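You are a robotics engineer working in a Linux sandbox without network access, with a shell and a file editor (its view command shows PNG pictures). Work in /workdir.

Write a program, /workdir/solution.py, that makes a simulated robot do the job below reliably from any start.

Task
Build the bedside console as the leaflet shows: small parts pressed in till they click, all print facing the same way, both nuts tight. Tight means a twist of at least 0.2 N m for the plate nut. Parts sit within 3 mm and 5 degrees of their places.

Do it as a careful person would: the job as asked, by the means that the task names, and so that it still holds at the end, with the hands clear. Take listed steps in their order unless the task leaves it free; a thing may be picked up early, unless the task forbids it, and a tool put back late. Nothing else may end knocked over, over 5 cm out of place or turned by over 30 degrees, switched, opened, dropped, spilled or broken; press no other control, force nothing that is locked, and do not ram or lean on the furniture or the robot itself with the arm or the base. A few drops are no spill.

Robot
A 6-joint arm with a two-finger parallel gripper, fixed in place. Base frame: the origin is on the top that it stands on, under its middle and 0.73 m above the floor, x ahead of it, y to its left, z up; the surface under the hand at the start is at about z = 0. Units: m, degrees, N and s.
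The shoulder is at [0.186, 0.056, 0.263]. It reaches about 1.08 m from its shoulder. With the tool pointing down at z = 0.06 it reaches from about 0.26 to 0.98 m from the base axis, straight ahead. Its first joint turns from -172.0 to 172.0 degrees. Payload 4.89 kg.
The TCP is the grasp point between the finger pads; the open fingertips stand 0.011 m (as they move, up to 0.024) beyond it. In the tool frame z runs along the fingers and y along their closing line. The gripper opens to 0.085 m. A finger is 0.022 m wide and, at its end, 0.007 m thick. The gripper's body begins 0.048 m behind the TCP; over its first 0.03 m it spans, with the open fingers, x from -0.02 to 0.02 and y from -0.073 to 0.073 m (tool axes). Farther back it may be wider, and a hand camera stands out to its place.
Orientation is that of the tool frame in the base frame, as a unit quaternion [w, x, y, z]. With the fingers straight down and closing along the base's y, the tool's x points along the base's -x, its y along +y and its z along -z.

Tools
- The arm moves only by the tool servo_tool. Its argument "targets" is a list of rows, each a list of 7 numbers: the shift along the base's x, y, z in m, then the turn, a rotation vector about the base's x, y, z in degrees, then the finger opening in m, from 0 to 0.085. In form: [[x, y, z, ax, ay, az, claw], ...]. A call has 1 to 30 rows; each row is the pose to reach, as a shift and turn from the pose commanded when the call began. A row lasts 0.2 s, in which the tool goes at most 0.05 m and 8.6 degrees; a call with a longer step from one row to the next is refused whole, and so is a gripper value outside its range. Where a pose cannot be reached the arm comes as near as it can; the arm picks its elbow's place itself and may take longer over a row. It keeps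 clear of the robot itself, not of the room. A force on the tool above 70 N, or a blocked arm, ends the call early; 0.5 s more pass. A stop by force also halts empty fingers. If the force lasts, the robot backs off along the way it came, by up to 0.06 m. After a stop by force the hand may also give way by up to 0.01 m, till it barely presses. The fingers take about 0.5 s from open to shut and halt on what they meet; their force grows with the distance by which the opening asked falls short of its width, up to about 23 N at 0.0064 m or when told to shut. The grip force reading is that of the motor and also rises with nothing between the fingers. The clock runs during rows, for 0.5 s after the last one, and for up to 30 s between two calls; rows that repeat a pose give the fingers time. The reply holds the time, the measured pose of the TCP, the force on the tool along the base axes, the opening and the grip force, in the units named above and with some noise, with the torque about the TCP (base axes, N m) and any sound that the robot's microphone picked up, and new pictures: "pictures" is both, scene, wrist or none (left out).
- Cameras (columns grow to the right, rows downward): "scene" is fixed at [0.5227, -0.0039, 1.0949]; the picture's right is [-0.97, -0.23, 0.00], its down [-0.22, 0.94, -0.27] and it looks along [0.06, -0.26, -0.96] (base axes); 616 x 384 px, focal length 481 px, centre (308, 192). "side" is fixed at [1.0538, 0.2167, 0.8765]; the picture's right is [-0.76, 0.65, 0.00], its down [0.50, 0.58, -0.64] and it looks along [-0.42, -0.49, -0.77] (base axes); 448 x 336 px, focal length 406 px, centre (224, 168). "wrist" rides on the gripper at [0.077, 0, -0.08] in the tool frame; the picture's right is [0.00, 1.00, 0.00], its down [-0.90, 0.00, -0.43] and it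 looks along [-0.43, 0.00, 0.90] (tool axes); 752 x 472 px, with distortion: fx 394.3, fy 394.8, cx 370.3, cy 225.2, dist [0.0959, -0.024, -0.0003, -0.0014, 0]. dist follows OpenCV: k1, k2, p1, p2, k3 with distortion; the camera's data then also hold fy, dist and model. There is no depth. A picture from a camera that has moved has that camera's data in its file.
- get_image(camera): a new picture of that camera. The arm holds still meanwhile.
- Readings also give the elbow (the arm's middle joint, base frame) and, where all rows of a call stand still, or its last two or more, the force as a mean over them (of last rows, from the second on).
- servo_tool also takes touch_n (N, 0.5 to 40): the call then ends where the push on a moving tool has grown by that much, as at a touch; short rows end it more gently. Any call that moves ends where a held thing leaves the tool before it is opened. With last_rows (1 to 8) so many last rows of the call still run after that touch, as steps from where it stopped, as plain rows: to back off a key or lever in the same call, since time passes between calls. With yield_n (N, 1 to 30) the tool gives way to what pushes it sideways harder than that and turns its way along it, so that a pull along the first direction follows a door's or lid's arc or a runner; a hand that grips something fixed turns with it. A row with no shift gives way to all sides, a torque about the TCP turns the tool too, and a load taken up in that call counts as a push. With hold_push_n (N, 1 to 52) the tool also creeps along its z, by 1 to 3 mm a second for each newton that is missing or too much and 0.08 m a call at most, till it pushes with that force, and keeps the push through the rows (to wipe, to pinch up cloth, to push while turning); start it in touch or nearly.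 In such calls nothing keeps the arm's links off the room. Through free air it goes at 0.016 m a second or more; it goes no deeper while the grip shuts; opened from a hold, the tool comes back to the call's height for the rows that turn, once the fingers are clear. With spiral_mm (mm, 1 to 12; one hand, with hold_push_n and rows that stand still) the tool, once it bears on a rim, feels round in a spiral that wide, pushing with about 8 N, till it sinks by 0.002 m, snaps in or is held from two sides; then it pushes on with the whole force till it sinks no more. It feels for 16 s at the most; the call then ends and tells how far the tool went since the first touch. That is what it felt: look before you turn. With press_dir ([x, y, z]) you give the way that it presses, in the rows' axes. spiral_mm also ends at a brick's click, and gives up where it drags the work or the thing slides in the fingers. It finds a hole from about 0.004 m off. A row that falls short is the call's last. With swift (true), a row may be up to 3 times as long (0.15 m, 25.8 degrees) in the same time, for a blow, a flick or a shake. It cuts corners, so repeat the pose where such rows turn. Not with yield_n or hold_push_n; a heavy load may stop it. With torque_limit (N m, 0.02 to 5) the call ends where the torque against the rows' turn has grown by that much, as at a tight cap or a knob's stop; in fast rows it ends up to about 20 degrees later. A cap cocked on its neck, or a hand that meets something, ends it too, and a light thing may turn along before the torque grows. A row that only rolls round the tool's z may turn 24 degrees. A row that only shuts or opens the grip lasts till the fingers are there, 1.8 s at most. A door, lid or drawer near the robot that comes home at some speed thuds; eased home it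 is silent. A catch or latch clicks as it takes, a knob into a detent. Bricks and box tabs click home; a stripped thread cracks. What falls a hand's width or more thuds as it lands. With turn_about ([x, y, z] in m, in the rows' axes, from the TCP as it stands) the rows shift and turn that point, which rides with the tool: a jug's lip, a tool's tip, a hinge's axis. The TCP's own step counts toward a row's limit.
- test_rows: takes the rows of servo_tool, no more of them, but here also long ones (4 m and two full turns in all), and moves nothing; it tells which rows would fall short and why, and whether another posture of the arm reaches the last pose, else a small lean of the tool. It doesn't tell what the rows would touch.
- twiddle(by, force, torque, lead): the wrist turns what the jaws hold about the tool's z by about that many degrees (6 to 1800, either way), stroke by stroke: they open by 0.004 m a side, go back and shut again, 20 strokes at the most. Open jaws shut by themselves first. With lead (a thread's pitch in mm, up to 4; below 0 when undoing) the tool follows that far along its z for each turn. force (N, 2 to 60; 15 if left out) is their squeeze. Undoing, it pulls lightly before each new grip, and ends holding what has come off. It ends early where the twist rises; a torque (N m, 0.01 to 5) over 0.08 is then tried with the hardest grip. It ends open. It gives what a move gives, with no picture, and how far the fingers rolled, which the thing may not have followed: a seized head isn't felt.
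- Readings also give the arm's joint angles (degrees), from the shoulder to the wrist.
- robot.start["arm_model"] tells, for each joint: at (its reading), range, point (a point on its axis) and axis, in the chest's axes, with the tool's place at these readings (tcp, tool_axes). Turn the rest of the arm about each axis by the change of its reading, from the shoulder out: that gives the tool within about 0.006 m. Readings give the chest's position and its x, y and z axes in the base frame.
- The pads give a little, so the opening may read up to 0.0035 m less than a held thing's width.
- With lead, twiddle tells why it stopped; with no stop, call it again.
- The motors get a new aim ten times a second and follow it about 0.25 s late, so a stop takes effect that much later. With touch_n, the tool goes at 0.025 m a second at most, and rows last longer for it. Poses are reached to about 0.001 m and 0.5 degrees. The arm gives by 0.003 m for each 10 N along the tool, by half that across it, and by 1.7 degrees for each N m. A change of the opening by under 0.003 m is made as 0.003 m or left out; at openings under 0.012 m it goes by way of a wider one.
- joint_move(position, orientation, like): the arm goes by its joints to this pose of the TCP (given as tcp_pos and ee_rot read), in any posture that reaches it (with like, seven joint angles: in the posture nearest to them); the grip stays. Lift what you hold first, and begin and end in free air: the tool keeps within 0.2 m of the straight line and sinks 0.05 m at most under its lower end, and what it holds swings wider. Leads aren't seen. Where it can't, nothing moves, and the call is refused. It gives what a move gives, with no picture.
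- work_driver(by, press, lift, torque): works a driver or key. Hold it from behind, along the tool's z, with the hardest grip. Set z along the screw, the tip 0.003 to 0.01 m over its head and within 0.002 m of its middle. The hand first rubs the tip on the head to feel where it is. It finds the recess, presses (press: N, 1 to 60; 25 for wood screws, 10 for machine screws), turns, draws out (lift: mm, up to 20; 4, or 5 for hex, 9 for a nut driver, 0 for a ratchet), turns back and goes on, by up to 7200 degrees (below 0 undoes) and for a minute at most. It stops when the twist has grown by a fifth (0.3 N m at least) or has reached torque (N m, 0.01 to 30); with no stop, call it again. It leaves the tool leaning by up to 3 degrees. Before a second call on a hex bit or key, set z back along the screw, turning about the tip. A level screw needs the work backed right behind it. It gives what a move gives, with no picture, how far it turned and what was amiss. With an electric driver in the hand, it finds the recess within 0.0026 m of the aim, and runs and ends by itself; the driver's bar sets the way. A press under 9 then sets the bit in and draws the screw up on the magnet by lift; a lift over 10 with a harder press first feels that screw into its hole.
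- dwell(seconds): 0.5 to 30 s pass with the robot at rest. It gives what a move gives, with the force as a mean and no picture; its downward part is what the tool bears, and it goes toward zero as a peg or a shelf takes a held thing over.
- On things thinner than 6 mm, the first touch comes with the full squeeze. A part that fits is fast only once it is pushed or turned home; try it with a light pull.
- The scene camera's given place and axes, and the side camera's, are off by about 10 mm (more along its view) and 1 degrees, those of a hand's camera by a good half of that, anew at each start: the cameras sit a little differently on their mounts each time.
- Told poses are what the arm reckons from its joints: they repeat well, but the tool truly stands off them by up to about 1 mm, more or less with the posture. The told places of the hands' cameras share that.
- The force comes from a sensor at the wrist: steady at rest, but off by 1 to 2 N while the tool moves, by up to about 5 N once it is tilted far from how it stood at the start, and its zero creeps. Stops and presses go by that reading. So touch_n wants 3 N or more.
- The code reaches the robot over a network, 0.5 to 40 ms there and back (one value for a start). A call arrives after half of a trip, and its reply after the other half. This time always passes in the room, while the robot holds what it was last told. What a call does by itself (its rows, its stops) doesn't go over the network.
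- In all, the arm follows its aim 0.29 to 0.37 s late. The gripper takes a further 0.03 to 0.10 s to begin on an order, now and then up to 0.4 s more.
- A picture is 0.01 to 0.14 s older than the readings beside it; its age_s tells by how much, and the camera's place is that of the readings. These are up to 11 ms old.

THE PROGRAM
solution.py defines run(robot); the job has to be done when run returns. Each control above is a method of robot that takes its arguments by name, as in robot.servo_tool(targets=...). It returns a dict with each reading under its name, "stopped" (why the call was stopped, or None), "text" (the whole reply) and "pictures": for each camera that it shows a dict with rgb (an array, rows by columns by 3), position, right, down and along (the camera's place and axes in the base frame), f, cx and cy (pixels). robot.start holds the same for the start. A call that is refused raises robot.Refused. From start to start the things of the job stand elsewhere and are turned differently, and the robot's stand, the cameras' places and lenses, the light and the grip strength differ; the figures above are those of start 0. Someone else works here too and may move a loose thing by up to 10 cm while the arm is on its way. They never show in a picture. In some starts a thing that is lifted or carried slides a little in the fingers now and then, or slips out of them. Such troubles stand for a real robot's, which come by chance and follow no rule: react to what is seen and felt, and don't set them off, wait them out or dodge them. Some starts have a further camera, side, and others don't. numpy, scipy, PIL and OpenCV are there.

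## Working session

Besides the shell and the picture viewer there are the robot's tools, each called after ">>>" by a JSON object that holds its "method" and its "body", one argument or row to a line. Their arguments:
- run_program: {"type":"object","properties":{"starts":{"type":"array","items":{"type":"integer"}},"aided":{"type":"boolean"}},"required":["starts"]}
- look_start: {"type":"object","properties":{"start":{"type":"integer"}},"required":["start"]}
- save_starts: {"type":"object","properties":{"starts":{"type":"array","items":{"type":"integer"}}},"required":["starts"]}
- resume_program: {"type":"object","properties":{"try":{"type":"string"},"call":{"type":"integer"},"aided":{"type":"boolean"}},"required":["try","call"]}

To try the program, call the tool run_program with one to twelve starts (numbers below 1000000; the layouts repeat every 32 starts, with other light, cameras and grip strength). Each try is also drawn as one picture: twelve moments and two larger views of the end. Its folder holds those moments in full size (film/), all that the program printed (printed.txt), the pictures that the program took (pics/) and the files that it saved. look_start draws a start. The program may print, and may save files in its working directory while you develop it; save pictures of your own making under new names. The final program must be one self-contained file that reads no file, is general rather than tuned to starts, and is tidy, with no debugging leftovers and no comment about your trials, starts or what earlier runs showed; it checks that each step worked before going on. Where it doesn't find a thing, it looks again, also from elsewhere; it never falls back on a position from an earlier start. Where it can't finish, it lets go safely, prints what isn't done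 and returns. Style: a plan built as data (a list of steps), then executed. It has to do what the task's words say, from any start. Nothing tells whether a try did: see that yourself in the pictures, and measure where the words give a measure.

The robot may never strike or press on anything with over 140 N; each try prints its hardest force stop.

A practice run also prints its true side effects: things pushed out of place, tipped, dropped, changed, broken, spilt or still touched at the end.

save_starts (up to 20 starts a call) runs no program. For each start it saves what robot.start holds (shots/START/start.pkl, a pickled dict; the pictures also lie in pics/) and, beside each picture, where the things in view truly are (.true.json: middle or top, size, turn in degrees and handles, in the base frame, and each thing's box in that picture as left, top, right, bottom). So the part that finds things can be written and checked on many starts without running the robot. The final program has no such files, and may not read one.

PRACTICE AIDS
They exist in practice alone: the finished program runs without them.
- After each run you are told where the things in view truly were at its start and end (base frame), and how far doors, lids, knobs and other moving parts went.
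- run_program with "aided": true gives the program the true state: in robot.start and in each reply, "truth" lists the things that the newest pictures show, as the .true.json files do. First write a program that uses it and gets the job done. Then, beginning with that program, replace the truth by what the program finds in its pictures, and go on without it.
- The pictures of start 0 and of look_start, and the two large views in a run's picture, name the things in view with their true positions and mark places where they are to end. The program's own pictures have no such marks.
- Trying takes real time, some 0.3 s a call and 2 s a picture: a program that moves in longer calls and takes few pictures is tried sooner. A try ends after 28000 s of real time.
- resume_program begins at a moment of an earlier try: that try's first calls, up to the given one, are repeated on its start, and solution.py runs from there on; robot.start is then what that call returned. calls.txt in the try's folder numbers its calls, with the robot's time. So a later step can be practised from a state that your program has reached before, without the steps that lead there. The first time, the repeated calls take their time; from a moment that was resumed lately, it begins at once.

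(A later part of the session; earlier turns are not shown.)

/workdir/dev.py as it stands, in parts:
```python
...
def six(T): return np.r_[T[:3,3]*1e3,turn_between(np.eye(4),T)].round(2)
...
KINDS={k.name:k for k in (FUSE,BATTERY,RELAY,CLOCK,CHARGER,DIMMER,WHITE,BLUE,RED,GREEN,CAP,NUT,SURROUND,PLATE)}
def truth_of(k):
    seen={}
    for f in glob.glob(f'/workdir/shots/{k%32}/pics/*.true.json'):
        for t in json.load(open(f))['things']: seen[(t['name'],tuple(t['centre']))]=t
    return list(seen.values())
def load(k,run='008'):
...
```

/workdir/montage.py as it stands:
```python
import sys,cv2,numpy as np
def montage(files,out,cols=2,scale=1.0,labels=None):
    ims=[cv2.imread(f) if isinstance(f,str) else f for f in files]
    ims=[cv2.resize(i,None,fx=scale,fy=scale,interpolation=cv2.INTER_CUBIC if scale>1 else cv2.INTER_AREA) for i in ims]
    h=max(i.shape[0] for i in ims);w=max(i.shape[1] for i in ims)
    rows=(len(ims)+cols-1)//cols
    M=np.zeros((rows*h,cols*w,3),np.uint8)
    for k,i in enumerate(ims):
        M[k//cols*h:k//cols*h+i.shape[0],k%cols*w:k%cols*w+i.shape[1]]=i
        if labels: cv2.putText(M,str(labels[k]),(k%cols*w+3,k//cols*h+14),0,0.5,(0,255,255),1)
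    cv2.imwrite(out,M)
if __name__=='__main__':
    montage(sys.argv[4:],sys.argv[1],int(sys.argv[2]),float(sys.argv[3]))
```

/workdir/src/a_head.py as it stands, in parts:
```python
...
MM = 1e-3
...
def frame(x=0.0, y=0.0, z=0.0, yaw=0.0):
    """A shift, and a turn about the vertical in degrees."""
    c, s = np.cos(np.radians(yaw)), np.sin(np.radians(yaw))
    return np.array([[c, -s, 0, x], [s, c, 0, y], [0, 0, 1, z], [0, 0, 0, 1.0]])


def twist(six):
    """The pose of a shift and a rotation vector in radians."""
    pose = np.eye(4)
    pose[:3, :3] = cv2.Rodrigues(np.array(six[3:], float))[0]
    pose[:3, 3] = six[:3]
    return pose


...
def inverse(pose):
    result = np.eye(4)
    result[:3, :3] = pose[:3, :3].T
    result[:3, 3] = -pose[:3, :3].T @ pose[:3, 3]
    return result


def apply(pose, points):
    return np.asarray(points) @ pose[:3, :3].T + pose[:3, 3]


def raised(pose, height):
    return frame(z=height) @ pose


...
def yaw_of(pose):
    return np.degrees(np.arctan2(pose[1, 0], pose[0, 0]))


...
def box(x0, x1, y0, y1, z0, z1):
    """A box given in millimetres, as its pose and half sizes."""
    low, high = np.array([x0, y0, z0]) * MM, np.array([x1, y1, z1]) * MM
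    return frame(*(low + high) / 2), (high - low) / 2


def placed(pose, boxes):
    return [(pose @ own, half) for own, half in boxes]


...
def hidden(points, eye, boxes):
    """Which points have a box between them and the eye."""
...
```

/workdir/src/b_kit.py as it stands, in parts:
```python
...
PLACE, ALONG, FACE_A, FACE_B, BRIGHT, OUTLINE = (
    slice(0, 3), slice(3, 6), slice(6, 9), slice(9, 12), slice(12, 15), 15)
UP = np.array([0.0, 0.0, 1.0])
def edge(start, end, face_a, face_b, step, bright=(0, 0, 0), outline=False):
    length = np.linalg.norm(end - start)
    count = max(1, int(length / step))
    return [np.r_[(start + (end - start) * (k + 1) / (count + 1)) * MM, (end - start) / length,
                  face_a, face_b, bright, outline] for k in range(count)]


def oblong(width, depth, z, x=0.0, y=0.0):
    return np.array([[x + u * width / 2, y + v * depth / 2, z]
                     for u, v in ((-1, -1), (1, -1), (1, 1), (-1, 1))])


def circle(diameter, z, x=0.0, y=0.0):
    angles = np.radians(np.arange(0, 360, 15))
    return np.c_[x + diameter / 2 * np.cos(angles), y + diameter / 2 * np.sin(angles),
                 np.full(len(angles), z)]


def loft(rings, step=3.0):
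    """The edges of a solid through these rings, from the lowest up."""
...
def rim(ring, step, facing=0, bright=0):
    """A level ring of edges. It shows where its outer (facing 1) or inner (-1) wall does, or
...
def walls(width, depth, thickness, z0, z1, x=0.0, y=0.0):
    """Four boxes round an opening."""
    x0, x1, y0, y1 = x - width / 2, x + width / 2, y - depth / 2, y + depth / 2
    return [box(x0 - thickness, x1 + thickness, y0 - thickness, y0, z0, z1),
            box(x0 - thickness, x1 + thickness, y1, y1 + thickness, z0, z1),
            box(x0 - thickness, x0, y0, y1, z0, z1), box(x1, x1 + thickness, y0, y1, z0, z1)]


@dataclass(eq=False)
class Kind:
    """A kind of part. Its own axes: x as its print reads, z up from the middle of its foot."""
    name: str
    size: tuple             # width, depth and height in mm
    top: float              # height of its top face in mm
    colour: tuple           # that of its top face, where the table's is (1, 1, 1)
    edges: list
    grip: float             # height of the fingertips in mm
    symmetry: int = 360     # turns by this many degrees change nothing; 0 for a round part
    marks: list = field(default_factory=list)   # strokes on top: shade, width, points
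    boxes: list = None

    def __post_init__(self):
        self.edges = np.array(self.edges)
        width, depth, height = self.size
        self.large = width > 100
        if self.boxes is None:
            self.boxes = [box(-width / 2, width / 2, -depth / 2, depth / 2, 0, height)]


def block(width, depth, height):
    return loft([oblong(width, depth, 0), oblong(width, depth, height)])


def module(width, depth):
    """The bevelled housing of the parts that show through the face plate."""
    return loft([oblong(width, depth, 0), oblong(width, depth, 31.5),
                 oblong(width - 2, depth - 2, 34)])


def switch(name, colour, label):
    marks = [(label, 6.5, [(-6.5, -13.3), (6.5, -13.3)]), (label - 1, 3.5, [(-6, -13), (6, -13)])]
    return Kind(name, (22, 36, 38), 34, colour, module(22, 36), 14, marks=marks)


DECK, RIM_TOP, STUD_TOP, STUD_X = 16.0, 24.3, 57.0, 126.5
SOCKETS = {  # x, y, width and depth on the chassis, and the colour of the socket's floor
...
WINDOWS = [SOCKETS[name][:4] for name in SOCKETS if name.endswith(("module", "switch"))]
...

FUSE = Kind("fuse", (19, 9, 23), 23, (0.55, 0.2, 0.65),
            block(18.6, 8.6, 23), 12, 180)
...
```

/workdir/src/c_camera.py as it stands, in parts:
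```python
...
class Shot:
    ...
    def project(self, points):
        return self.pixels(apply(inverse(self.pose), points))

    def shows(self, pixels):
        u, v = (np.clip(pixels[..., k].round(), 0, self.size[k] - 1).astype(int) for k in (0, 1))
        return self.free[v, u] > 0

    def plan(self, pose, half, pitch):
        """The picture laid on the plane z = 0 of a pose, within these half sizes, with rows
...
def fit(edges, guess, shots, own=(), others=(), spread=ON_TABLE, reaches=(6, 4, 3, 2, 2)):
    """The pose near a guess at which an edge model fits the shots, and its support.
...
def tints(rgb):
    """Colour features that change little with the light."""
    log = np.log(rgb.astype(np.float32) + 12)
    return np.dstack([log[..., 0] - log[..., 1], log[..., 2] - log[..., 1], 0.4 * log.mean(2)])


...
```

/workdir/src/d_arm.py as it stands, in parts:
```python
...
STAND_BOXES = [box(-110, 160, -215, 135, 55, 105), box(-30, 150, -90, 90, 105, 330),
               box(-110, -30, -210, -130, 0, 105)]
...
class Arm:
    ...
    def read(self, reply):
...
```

View /workdir/tmp/m1.png

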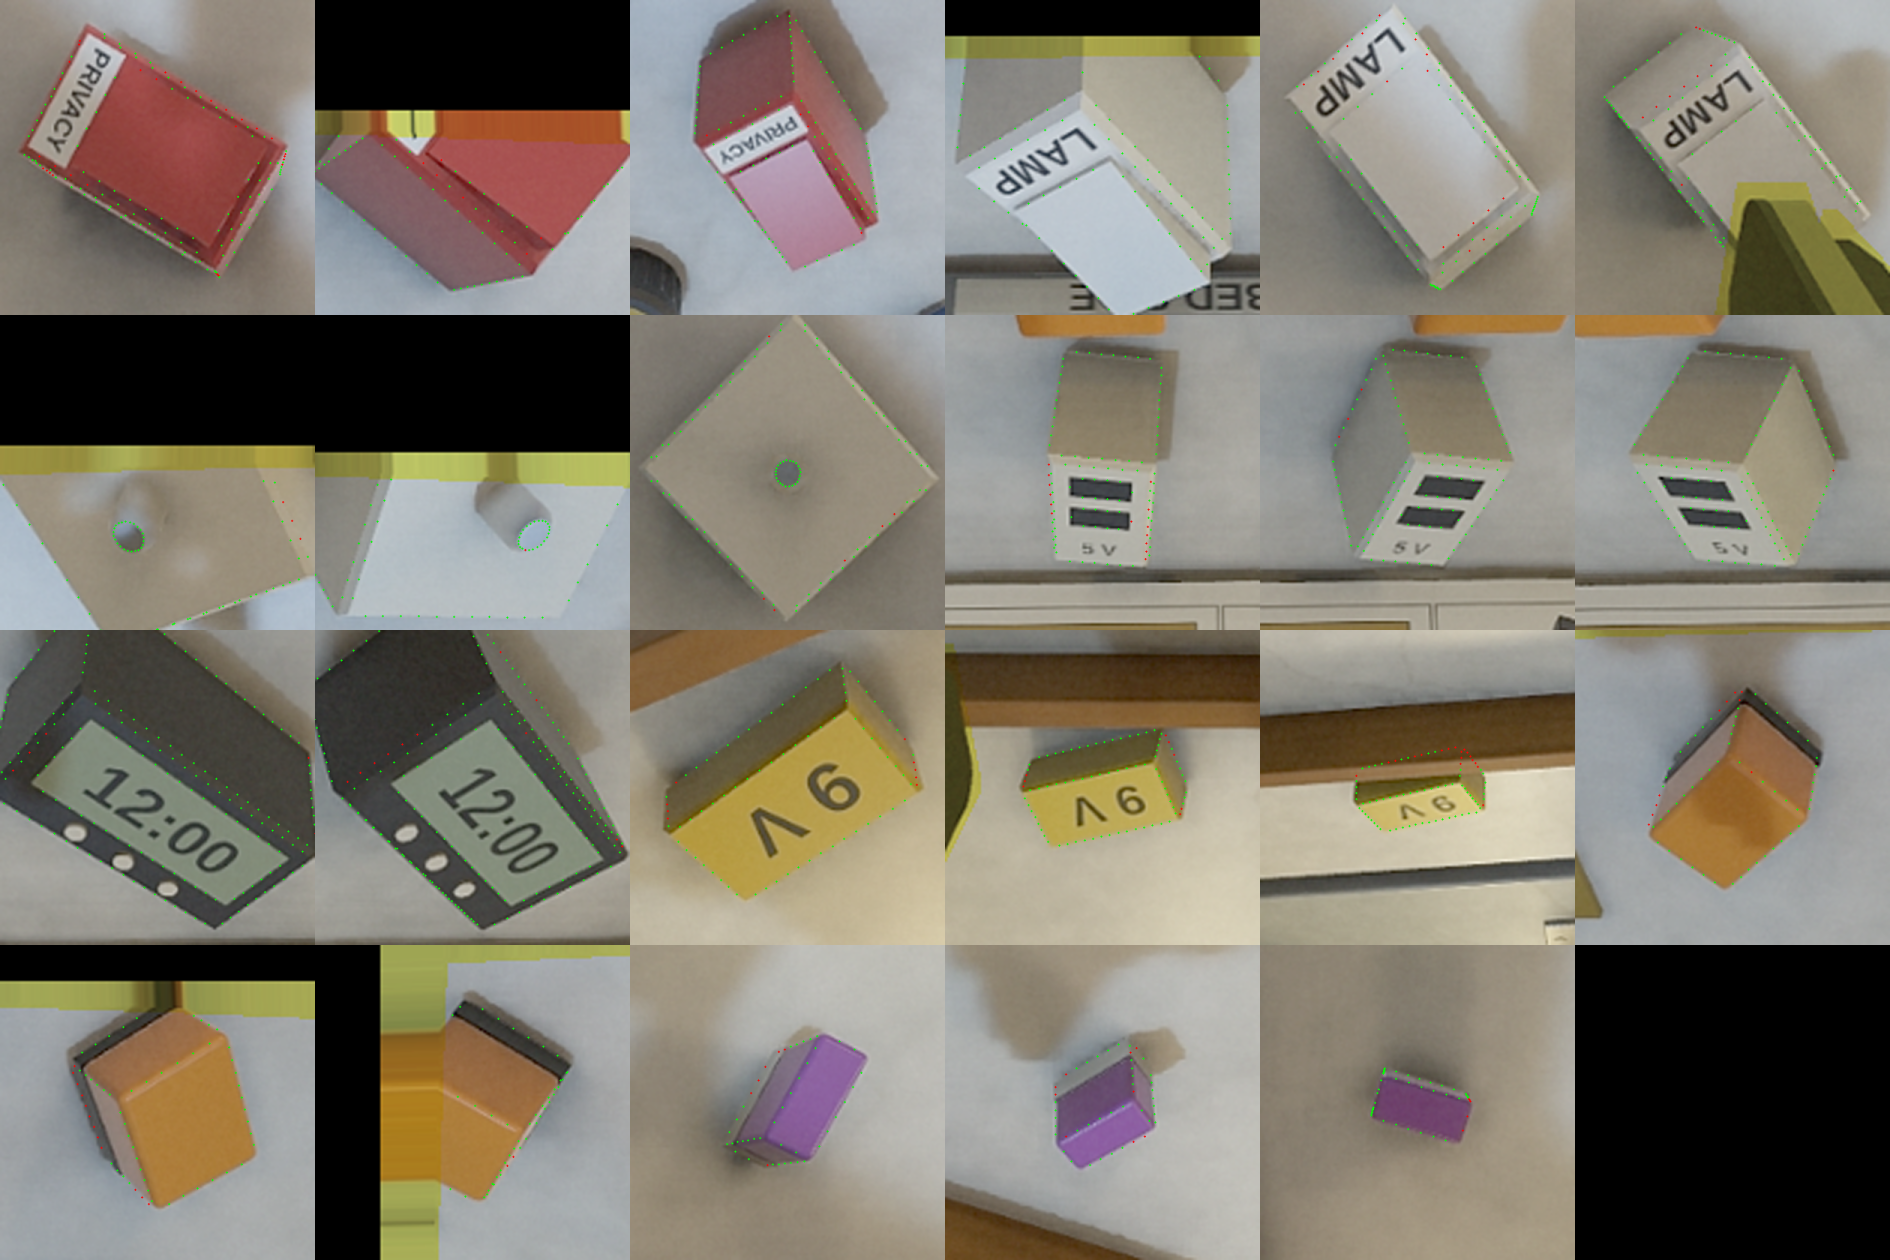

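```bash
cd /workdir; python3 - <<'E'
s=open('src/b_kit.py').read()
a=s.index('@dataclass(eq=False)'); b=s.index('DECK, RIM_TOP')
s=s[:a]+'''@dataclass(eq=False)
class Kind:
    """A kind of part. Its own axes: x as its print reads, z up from the middle of its foot."""
    name: str
    size: tuple             # width, depth and height in mm
    top: float              # height of its top face in mm
    colour: tuple           # that of its top face, where the room's is (1, 1, 1)
    edges: list
    grip: float             # height of the fingertips in mm
    symmetry: int = 360     # turns by this many degrees change nothing; 0 for a round part
    label: tuple = None     # x, y, width and depth of some print, and the axis across its strokes
    boxes: list = None

    def __post_init__(self):
        self.edges = np.array(self.edges)
        width, depth, height = self.size
        self.large = width > 100
        if self.boxes is None:
            self.boxes = [box(-width / 2, width / 2, -depth / 2, depth / 2, 0, height)]


def module(width, depth, top):
    """The bevelled housing of the parts that show through the face plate."""
    return loft([oblong(width, depth, 0), oblong(width, depth, top - 2),
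                 oblong(width - 1.7, depth - 1.7, top)])


def switch(name, colour):
    rocker = oblong(17.3, 25.6, 33, 0, 3) + np.outer([0, 0, 4.5, 4.5], UP)
    return Kind(name, (22, 36, 38), 33, colour, module(22, 36, 32.3) + rim(rocker, 3), 14,
                label=(0, -13.5, 13, 3.5, 0))


'''+s[b:]
a=s.index('FUSE = Kind')
s=s[:a]+'''FUSE = Kind("fuse", (19, 9, 23), 22, (0.88, 0.56, 1.2),
            loft([oblong(18.6, 8.6, 0), oblong(18.4, 8.6, 21.8)]), 12, 180)
BATTERY = Kind("block battery", (46, 26, 18), 17, (1.28, 1.09, 0.35),
               loft([oblong(45.2, 25, 0), oblong(44.6, 24.4, 16.8)]), 11, label=(-7.5, 0, 6, 12, 1))
RELAY = Kind("relay", (19, 28, 24), 23, (1.2, 0.7, 0.28),
             loft([oblong(19, 28, 0), oblong(18.4, 27.2, 23.2)]), 12, 180)
CLOCK = Kind("clock module", (60, 32, 36), 35, (0.65, 0.73, 0.72),
             module(60, 32, 35.1) + rim(oblong(50.8, 19.5, 35.4, 0, 2.5), 3, 0, -1), 14,
             label=(0, -12, 34, 3, 0))
CHARGER = Kind("charging module", (22, 32, 36), 35, (1.05, 1.07, 1.2),
               module(22, 32, 35.2) + rim(oblong(13, 5.5, 35.3, 0, 9), 2.5, 0, 1)
               + rim(oblong(13, 5.5, 35.3), 2.5, 0, 1), 14, label=(0, 9, 8, 9, 1))
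DIMMER = Kind("dimmer module", (36, 36, 44), 32, (1.3, 1.35, 1.6), module(36, 36, 32.3), 14, 90,
              boxes=[box(-18, 18, -18, 18, 0, 32.3), box(-3, 3, -3, 3, 32.3, 44)])
WHITE = switch("white switch", (1.25, 1.28, 1.45))
BLUE = switch("blue switch", (0.42, 0.7, 1.42))
RED = switch("red switch", (1.16, 0.46, 0.52))
GREEN = switch("green switch", (0.46, 0.91, 0.62))
CAP = Kind("dimmer cap", (30, 30, 17), 16, (1.15, 1.02, 0.6),
           loft([circle(29.7, 0), circle(30, 14.7)]) + rim(circle(20.3, 17.1), 3, 0, -1), 6, 0)
NUT = Kind("plate nut", (27, 27, 20), 15, (0.85, 0.73, 0.37),
           loft([circle(26.8, 0), circle(26.8, 14.2)]) + rim(circle(21.2, 15), 3), 9, 0)
SURROUND = Kind("teak surround", (300, 136, 26), 25, (0.77, 0.5, 0.25),
                loft([oblong(300.3, 136.2, 0), oblong(300.3, 136.2, 25.3)], 10)
                + rim(oblong(281.4, 117, 25.3), 10) + rim(oblong(281.4, 117, 0), 10, -1),
                14, 180, boxes=walls(281, 117, 9.5, 0, 26))
PLATE = Kind("face plate", (300, 136, 24), 3, (0.95, 0.9, 0.5),
             rim(oblong(300, 136, 3), 10)
             + [row for x, y, w, d in WINDOWS for z, facing in ((3, 1), (0, -1))
                for row in rim(oblong(w + 2.4, d + 2.4, z, x, y), 5, facing)],
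             8, boxes=[box(-150, 150, -68, 68, 0, 3), box(-44, 44, -2, 6, 3, 24)])
'''
open('src/b_kit.py','w').write(s)
E
cat > src/e_find.py <<'E'


# ---------------------------------------------------------------- finding the leaflet

LEAFLET_SLOPE = twist([0, 0, 0, np.radians(64), 0, 0])


def spot_leaflet(shots, chassis):
    """Likeness and pose of the middle of the foot of the leaflet behind the chassis."""
    pattern = np.full((100, 380, 3), (190, 180, 160), np.uint8)
    pattern[13:84, 210:362] = (150, 115, 45)
    for x, y, width, depth in WINDOWS:
        cv2.fillConvexPoly(pattern, (oblong(width, depth, 0, x, y)[:, :2] / 2
                                     + (286, 48)).astype(np.int32), (130, 130, 130))
    cv2.fillConvexPoly(pattern, np.array([(63, 50), (82, 93), (191, 64), (178, 12)]), (125, 95, 40))
    pattern = tints(cv2.GaussianBlur(pattern, (0, 0), 2)[::4, ::4])
    best = (-1.0, None)
    for behind in np.arange(0.12, 0.36, 0.005):
        plane = chassis @ frame(y=behind) @ LEAFLET_SLOPE @ frame(y=0.048)
        views = [shot.plan(plane, (0.5, 0.048), 0.004) for shot in shots
                 if apply(inverse(plane), shot.eye)[2] > 0.1]
        if not views:
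            continue
        count = sum(covered.astype(np.float32) for _, covered in views)[..., None]
        total = sum(tints(image) * covered[..., None] for image, covered in views)
        mean = (total + 0.1 * total.sum((0, 1)) / max(count.sum(), 1)) / (count + 0.1)
        likeness = cv2.matchTemplate(mean.astype(np.float32), pattern, cv2.TM_CCOEFF_NORMED)[0]
        if likeness.max() > best[0]:
            best = likeness.max(), chassis @ frame(likeness.argmax() * 0.004 - 0.33, behind)
    return best


# ---------------------------------------------------------------- finding the parts

def colour_likeness(tint, expected):
    """Near 1 where tints are those of a colour, whether lit or in the shade."""
    off = tint - expected
    warm, green = (off[..., 0] - off[..., 1]) / 0.75, (off[..., 0] + off[..., 1]) / 0.4
    return np.exp(-0.5 * (warm ** 2 + green ** 2 + (off[..., 2] / 0.3) ** 2))


class TopView:
    """Many shots laid on one level plane: mean tints, and edges as doubled-angle vectors."""

    def __init__(self, shots, plane, half, pitch, cover):
        self.plane, self.pitch = plane, pitch
        total = weights = 0
        for shot in shots:
            image, covered = shot.plan(plane, half, pitch)
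            rows, columns = covered.shape
            v, u = np.mgrid[0:rows:8, 0:columns:8]
            points = self.place(u.ravel(), v.ravel(), covered.shape)
            weight = (~hidden(points, shot.eye, cover)) / (
                0.05 + np.linalg.norm(points - shot.eye, axis=1)) ** 4
            weight = cv2.resize(weight.reshape(u.shape).astype(np.float32), (columns, rows))
            weight *= cv2.erode(covered.astype(np.uint8), np.ones((3, 3), np.uint8))
            root = np.sqrt(image.astype(np.float32))
            gx, gy = (cv2.Sobel(root, -1, k, 1 - k, scale=0.25) for k in (1, 0))
            cos, sin = (gx * gx - gy * gy).sum(2), 2 * (gx * gy).sum(2)
            norm = np.hypot(cos, sin) + 0.5 ** 2
            total = total + np.dstack([tints(image), cos / norm, sin / norm]) * weight[..., None]
            weights = weights + weight
        mean = total / (weights[..., None] + 1e-3)
        self.tint, self.edge = mean[..., :3], (mean[..., 3].copy(), mean[..., 4].copy())

    def place(self, u, v, shape):
        return apply(self.plane, np.c_[u - shape[1] // 2, v - shape[0] // 2, 0 * u] * self.pitch)

    def candidates(self, outline, face, tint, turns, count):
        """The likeliest poses of an outline (edge samples) round a face (points) of some tint."""
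        colour = colour_likeness(self.tint, tint).astype(np.float32)
        reach = int(np.linalg.norm(outline[:, :2], axis=1).max() / self.pitch) + 3

        def summed(image, points, values):
            kernel = np.zeros((2 * reach + 1, 2 * reach + 1), np.float32)
            u, v = (points[:, :2] / self.pitch + reach).round().astype(int).T
            np.add.at(kernel, (v, u), values / len(points))
            return cv2.filter2D(image, -1, cv2.GaussianBlur(kernel, (0, 0), 0.6),
                                borderType=cv2.BORDER_CONSTANT)

        best, best_turn = np.zeros_like(colour), np.zeros_like(colour)
        for turn in turns:
            points = apply(frame(yaw=turn), outline[:, PLACE])
            angles = 2 * (np.arctan2(outline[:, 4], outline[:, 3]) + np.radians(turn))
            score = -(summed(self.edge[0], points, np.cos(angles))
                      + summed(self.edge[1], points, np.sin(angles)))
            score *= summed(colour, apply(frame(yaw=turn), face), 1.0)
            best_turn[score > best] = turn
            best = np.maximum(best, score)
        poses = []
        while len(poses) < count and best.max() > 0.08:
            v, u = np.unravel_index(best.argmax(), best.shape)
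            x, y, z = self.place(u, v, best.shape)[0]
            poses.append(frame(x, y, z, yaw_of(self.plane) + best_turn[v, u]))
            cv2.circle(best, (int(u), int(v)), 6, 0, -1)
        return poses


def top_points(kind):
    """Points on a part's top face."""
    if kind is SURROUND:
        return np.array(rim(oblong(290.5, 126.5, kind.top), 8))[:, PLACE]
    if kind is PLATE:
        return np.array(rim(oblong(280, 120, kind.top), 8))[:, PLACE]
    u, v = np.mgrid[-0.25:0.26:0.1, -0.25:0.26:0.1]
    return np.c_[u.ravel() * kind.size[0], v.ravel() * kind.size[1], np.full(u.size, kind.top)] * MM


def best_views(shots, points, cover, count=4):
    """The shots that show these points best."""
    def merit(shot):
        seen = shot.shows(shot.project(points)) & ~hidden(points, shot.eye, cover)
        return seen.mean() ** 2 / np.linalg.norm(points.mean(0) - shot.eye)

    merits = [merit(shot) for shot in shots]
    return [shots[k] for k in np.argsort(merits)[::-1][:count] if merits[k] > 0.3 * max(merits)]


def print_contrast(kind, pose, shots):
    """How much more print there is at a part's label than where it would be after a half turn,
    as the logarithm of the ratio."""
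    x, y, width, depth, axis = kind.label
    energy = np.full(2, 1e-3)
    for shot in shots:
        views = [shot.plan(pose @ frame(yaw=turn) @ frame(x * MM, y * MM, kind.top * MM),
                           (width * MM / 2, depth * MM / 2), 0.5 * MM) for turn in (0, 180)]
        if all(covered.all() for _, covered in views):
            energy += [np.mean(np.diff(np.log(image.mean(2) + 12), axis=1 - axis) ** 2) * 100
                       for image, _ in views]
    return np.log(energy[0] / energy[1])


def examine(kind, guess, shots, white, cover):
    """Fits a part near a guess: how well it fits in shape and colour, and its pose."""
    face = top_points(kind)
    views = best_views(shots, apply(guess, face), cover)
    if not views:
        return 0.0, guess
    pose, shape = fit(kind.edges, guess, views, kind.boxes if kind.large else (), cover)
    seen = []
    for shot in views:
        pixels = shot.project(apply(pose, face))
        u, v = pixels[shot.shows(pixels)].round().astype(int).T
        seen += list(shot.rgb[v, u])
    if not seen:
        return 0.0, guess
    tint = np.median(tints(np.array([seen]))[0], axis=0)
    merit = shape * np.sqrt(colour_likeness(tint, tints(np.array([[white * kind.colour]]))[0, 0]))
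    if kind.label:
        merit *= 1 + 0.3 * min(0, np.tanh(print_contrast(kind, pose, views) - 0.5))
    return merit, pose


def sightings(kinds, shots, middle, half, white, cover):
    """Where parts of these kinds may stand in an area: merit, kind and pose, the best first."""
    found, views = [], {}
    for kind in kinds:
        pitch = 3 * MM if kind.large else 1.5 * MM
        level = min((3, 16, 23, 34), key=lambda z: abs(z - kind.top)) * MM
        if (level, pitch) not in views:
            views[level, pitch] = TopView(shots, raised(middle, level), half, pitch, cover)
        outline = kind.edges[(np.abs(kind.edges[:, 2] - kind.top * MM) < 1.5 * MM)
                             & (np.abs(kind.edges[:, 5]) < 0.5)]
        step = np.degrees(4 * pitch / (np.hypot(*kind.size[:2]) * MM))
        turns = np.arange(0, kind.symmetry if kind is PLATE else min(kind.symmetry, 180) or 1, step)
        tint = tints(np.array([[white * kind.colour]]))[0, 0]
        for pose in views[level, pitch].candidates(outline, top_points(kind), tint, turns, 5):
            for turn in (0, 180) if kind.symmetry == 360 else (0,):
                merit, fitted = examine(kind, raised(pose, -level) @ frame(yaw=turn), shots, white,
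                                        cover)
                found.append((merit, kind, fitted))
    return sorted(found, key=lambda sighting: -sighting[0])
E
cat > tmp/t12.py <<'E'
exec(open('/workdir/dev.py').read())
for k in map(int,sys.argv[1:]):
    ch,m,shots=load(k); t0=time.time()
    l,leaf=spot_leaflet(shots,ch); print(k,'leaflet',round(l,2),six(inverse(ch)@leaf)[:2],round(time.time()-t0,1))
    white=np.median([np.median(s.rgb[s.free>0][::7],axis=0) for s in shots[6:]],axis=0)
    cover=STAND_BOXES+placed(leaf@LEAFLET_SLOPE,[box(-210,210,0,300,-100,0)])
    F=sightings(KINDS.values(),shots,ch@frame(0,0.03),(0.56,0.42),white,cover); print('time',round(time.time()-t0,1))
    T=truth_of(k); out=[]
    for n,K in KINDS.items():
        good={};bad=[];flip=[]
        for mer,kk,p in F:
            if kk is not K: continue
            hit=[t for t in T if t['name']==n and np.linalg.norm(p[:2,3]-t['centre'][:2])<0.004]
            if hit:
                e=yaw_of(p)-hit[0]['yaw']; sy=K.symmetry or 1; e=(e+sy/2)%sy-sy/2
                if abs(e)<4: good.setdefault(id(hit[0]),mer)
                else: flip.append(mer)
            else:
                near=min(T,key=lambda t:np.linalg.norm(p[:2,3]-t['centre'][:2])); d=np.linalg.norm(p[:2,3]-near['centre'][:2])
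                bad.append('%.2f %s'%(mer,near['name'][:5]+'%d'%(d*1e3) if d<0.03 else six(inverse(ch)@p)[:2].round()))
        print('  %-16s'%n,np.round(list(good.values()),2),'flip',np.round(flip[:1],2),'bad',bad[:2])
E
python3 tmp/t12.py 0 2 8
```

```text
0 leaflet 0.79 [-38. 205.] 4.9
time 34.3
  fuse             [0.82] flip [] bad ['0.40 red s2', '0.39 red s5']
  block battery    [0.83] flip [0.62] bad ['0.76 [12. 35.]', '0.58 [12. 35.]']
  relay            [0.77 0.75] flip [] bad ['0.60 [56. 34.]', '0.55 [86. 36.]']
  clock module     [0.88] flip [0.51] bad ['0.58 clock10', '0.43 [525. 105.]']
  charging module  [0.73] flip [0.47] bad ['0.57 white2', '0.54 charg9']
  dimmer module    [0.83] flip [] bad ['0.51 [ 59. -32.]', '0.49 dimme10']
  white switch     [0.8] flip [0.51] bad ['0.47 dimme8', '0.44 charg2']
  blue switch      [0.81] flip [0.54] bad ['0.60 blue 7', '0.43 [523. -44.]']
  red switch       [0.81] flip [0.55] bad ['0.59 red s9', '0.51 red s6']
  green switch     [0.81] flip [0.53] bad ['0.53 green7', '0.43 [  7. -31.]']
  dimmer cap       [0.88] flip [] bad ['0.52 plate3', '0.52 plate2']
  plate nut        [0.84 0.83] flip [] bad ['0.68 dimme1', '0.39 [ 2. 36.]']
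  teak surround    [0.9] flip [] bad ['0.72 teak 22', '0.70 teak 19']
  face plate       [0.92] flip [0.65] bad ['0.63 [262. -31.]', '0.62 face 13']
2 leaflet 0.81 [-14. 205.] 5.0
time 34.2
  fuse             [0.79] flip [] bad ['0.42 fuse9', '0.27 [101. -32.]']
  block battery    [0.72] flip [0.55] bad ['0.56 [12. 36.]', '0.52 block6']
  relay            [0.74 0.71] flip [] bad ['0.46 [57. 35.]', '0.45 [86. 34.]']
  clock module     [0.7] flip [0.44] bad ['0.37 clock7', '0.36 clock6']
  charging module  [0.65] flip [0.42] bad ['0.48 clock14', '0.46 white1']
  dimmer module    [0.67] flip [] bad ['0.44 [311.  47.]', '0.37 [315. -24.]']
  white switch     [0.69] flip [0.42] bad ['0.45 charg2', '0.39 [316. -28.]']
  blue switch      [0.74] flip [0.49] bad ['0.50 blue 6', '0.34 blue 7']
  red switch       [0.73] flip [0.53] bad ['0.58 red s4', '0.53 red s6']
  green switch     [0.74] flip [0.47] bad ['0.37 [  5. -30.]', '0.36 green7']
  dimmer cap       [0.78] flip [] bad ['0.47 plate3', '0.38 plate1']
  plate nut        [0.69 0.6 ] flip [] bad ['0.69 dimme0', '0.33 [ 3. 36.]']
  teak surround    [0.77] flip [] bad ['0.66 teak 21', '0.64 teak 19']
  face plate       [0.91] flip [0.65] bad ['0.63 [276. -32.]', '0.58 [276. -32.]']
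8 leaflet 0.81 [ 38. 200.] 4.2
time 35.3
  fuse             [0.62] flip [] bad ['0.53 fuse8', '0.50 [ 99. -33.]']
  block battery    [0.82] flip [0.62] bad ['0.62 block8', '0.58 block10']
  relay            [0.78 0.78] flip [] bad ['0.48 [84. 33.]', '0.44 [56. 33.]']
  clock module     [0.82] flip [0.48] bad ['0.47 clock5', '0.34 [-275.  -81.]']
  charging module  [0.75] flip [0.49] bad ['0.53 charg10', '0.52 charg7']
  dimmer module    [0.78] flip [] bad ['0.55 [ 55. -36.]', '0.49 face 16']
  white switch     [0.72] flip [0.45] bad ['0.42 dimme8', '0.40 face 20']
  blue switch      [0.75] flip [0.48] bad ['0.50 blue 6', '0.48 white1']
  red switch       [0.76] flip [0.53] bad ['0.46 red s9', '0.37 red s13']
  green switch     [0.72] flip [0.47] bad ['0.57 green7', '0.55 green7']
  dimmer cap       [] flip [] bad ['0.48 plate1', '0.44 plate3']
  plate nut        [0.76 0.67] flip [] bad ['0.37 [86. 36.]', '0.35 [ 2. 37.]']
  teak surround    [0.81] flip [] bad ['0.69 teak 19', '0.69 [-267.   -4.]']
  face plate       [0.89] flip [0.58] bad ['0.64 [261.  41.]', '0.58 [261. -31.]']
```

```bash
cd /workdir; ls src; python3 -m cProfile -s cumtime tmp/t12.py 15 2>&1 | cut -c1-130 | head -48
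```

```text
a_head.py
b_kit.py
c_camera.py
d_arm.py
e_find.py
15 leaflet 0.81 [  2. 205.] 1.7
time 23.2
  fuse             [0.76] flip [] bad ['0.46 fuse7', '0.27 [101. -32.]']
  block battery    [0.84] flip [0.63] bad ['0.60 block7', '0.59 [12. 35.]']
  relay            [0.77 0.73] flip [] bad ['0.55 [55. 34.]', '0.53 [85. 34.]']
  clock module     [0.83] flip [0.49] bad ['0.56 clock8', '0.31 clock8']
  charging module  [0.7] flip [0.45] bad ['0.43 [305. -50.]', '0.42 [304. -82.]']
  dimmer module    [0.72] flip [] bad ['0.61 [302. -78.]', '0.48 [299.  40.]']
  white switch     [0.77] flip [0.49] bad ['0.58 [305. -19.]', '0.54 [303. -51.]']
  blue switch      [0.79] flip [0.51] bad ['0.59 blue 8', '0.40 [303. -51.]']
  red switch       [0.73] flip [0.44] bad ['0.52 red s6', '0.50 [-26. -32.]']
  green switch     [0.77] flip [0.5] bad ['0.44 [  8. -33.]', '0.39 green9']
  dimmer cap       [0.89] flip [] bad ['0.46 plate3', '0.44 plate2']
  plate nut        [0.71 0.61] flip [] bad ['0.68 dimme2', '0.34 [ 2. 34.]']
  teak surround    [0.9] flip [] bad ['0.75 teak 14', '0.71 teak 16']
  face plate       [0.87] flip [0.5] bad ['0.65 [275.  36.]', '0.63 [270. -36.]']
         1615009 function calls (1600206 primitive calls) in 24.258 seconds

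   Ordered by: cumulative time

   ncalls  tottime  percall  cumtime  percall filename:lineno(function)
    386/1    0.006    0.000   24.259   24.259 {built-in method builtins.exec}
        1    0.060    0.060   24.259   24.259 t12.py:1(<module>)
        1    0.005    0.005   21.438   21.438 e_find.py:154(sightings)
       14    0.392    0.028   15.920    1.137 e_find.py:69(candidates)
     1449    0.053    0.000   15.376    0.011 e_find.py:74(summed)
     1449   15.219    0.011   15.219    0.011 {filter2D}
        5    0.525    0.105    3.114    0.623 e_find.py:45(__init__)
      110    0.010    0.000    2.387    0.022 e_find.py:133(examine)
    39235    1.946    0.000    1.946    0.000 {method 'reduce' of 'numpy.ufunc' objects}
       56    0.004    0.000    1.930    0.034 __init__.py:1(<module>)
      110    0.011    0.000    1.923    0.017 c_camera.py:155(fit)
     1330    0.086    0.000    1.755    0.001 c_camera.py:63(plan)
        1    0.009    0.009    1.673    1.673 e_find.py:8(spot_leaflet)
     1520    0.234    0.000    1.413    0.001 c_camera.py:79(match)
     2404    1.276    0.001    1.276    0.001 {GaussianBlur}
    14370    0.008    0.000    1.033    0.000 {method 'sum' of 'numpy.ndarray' objects}
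    14370    0.005    0.000    1.025    0.000 _methods.py:49(_sum)
     1189    0.116    0.000    0.819    0.001 c_camera.py:173(tints)
     1616    0.020    0.000    0.801    0.000 {built-in method builtins.sum}
        1    0.001    0.001    0.705    0.705 <string>:26(load)
    471/6    0.003    0.000    0.700    0.117 <frozen importlib._bootstrap>:1349(_find_and_load)
    470/6    0.002    0.000    0.699    0.117 <frozen importlib._bootstrap>:1304(_find_and_load_unlocked)
    449/7    0.002    0.000    0.698    0.100 <frozen importlib._bootstrap>:911(_load_unlocked)
    364/7    0.001    0.000    0.697    0.100 <frozen importlib._bootstrap_external>:1017(exec_module)
  1106/12    0.003    0.000    0.696    0.058 <frozen importlib._bootstrap>:480(_call_with_frames_removed)
       18    0.000    0.000    0.679    0.038 <string>:11(mkshot)
     5984    0.055    0.000    0.647    0.000 _methods.py:117(_mean)
```

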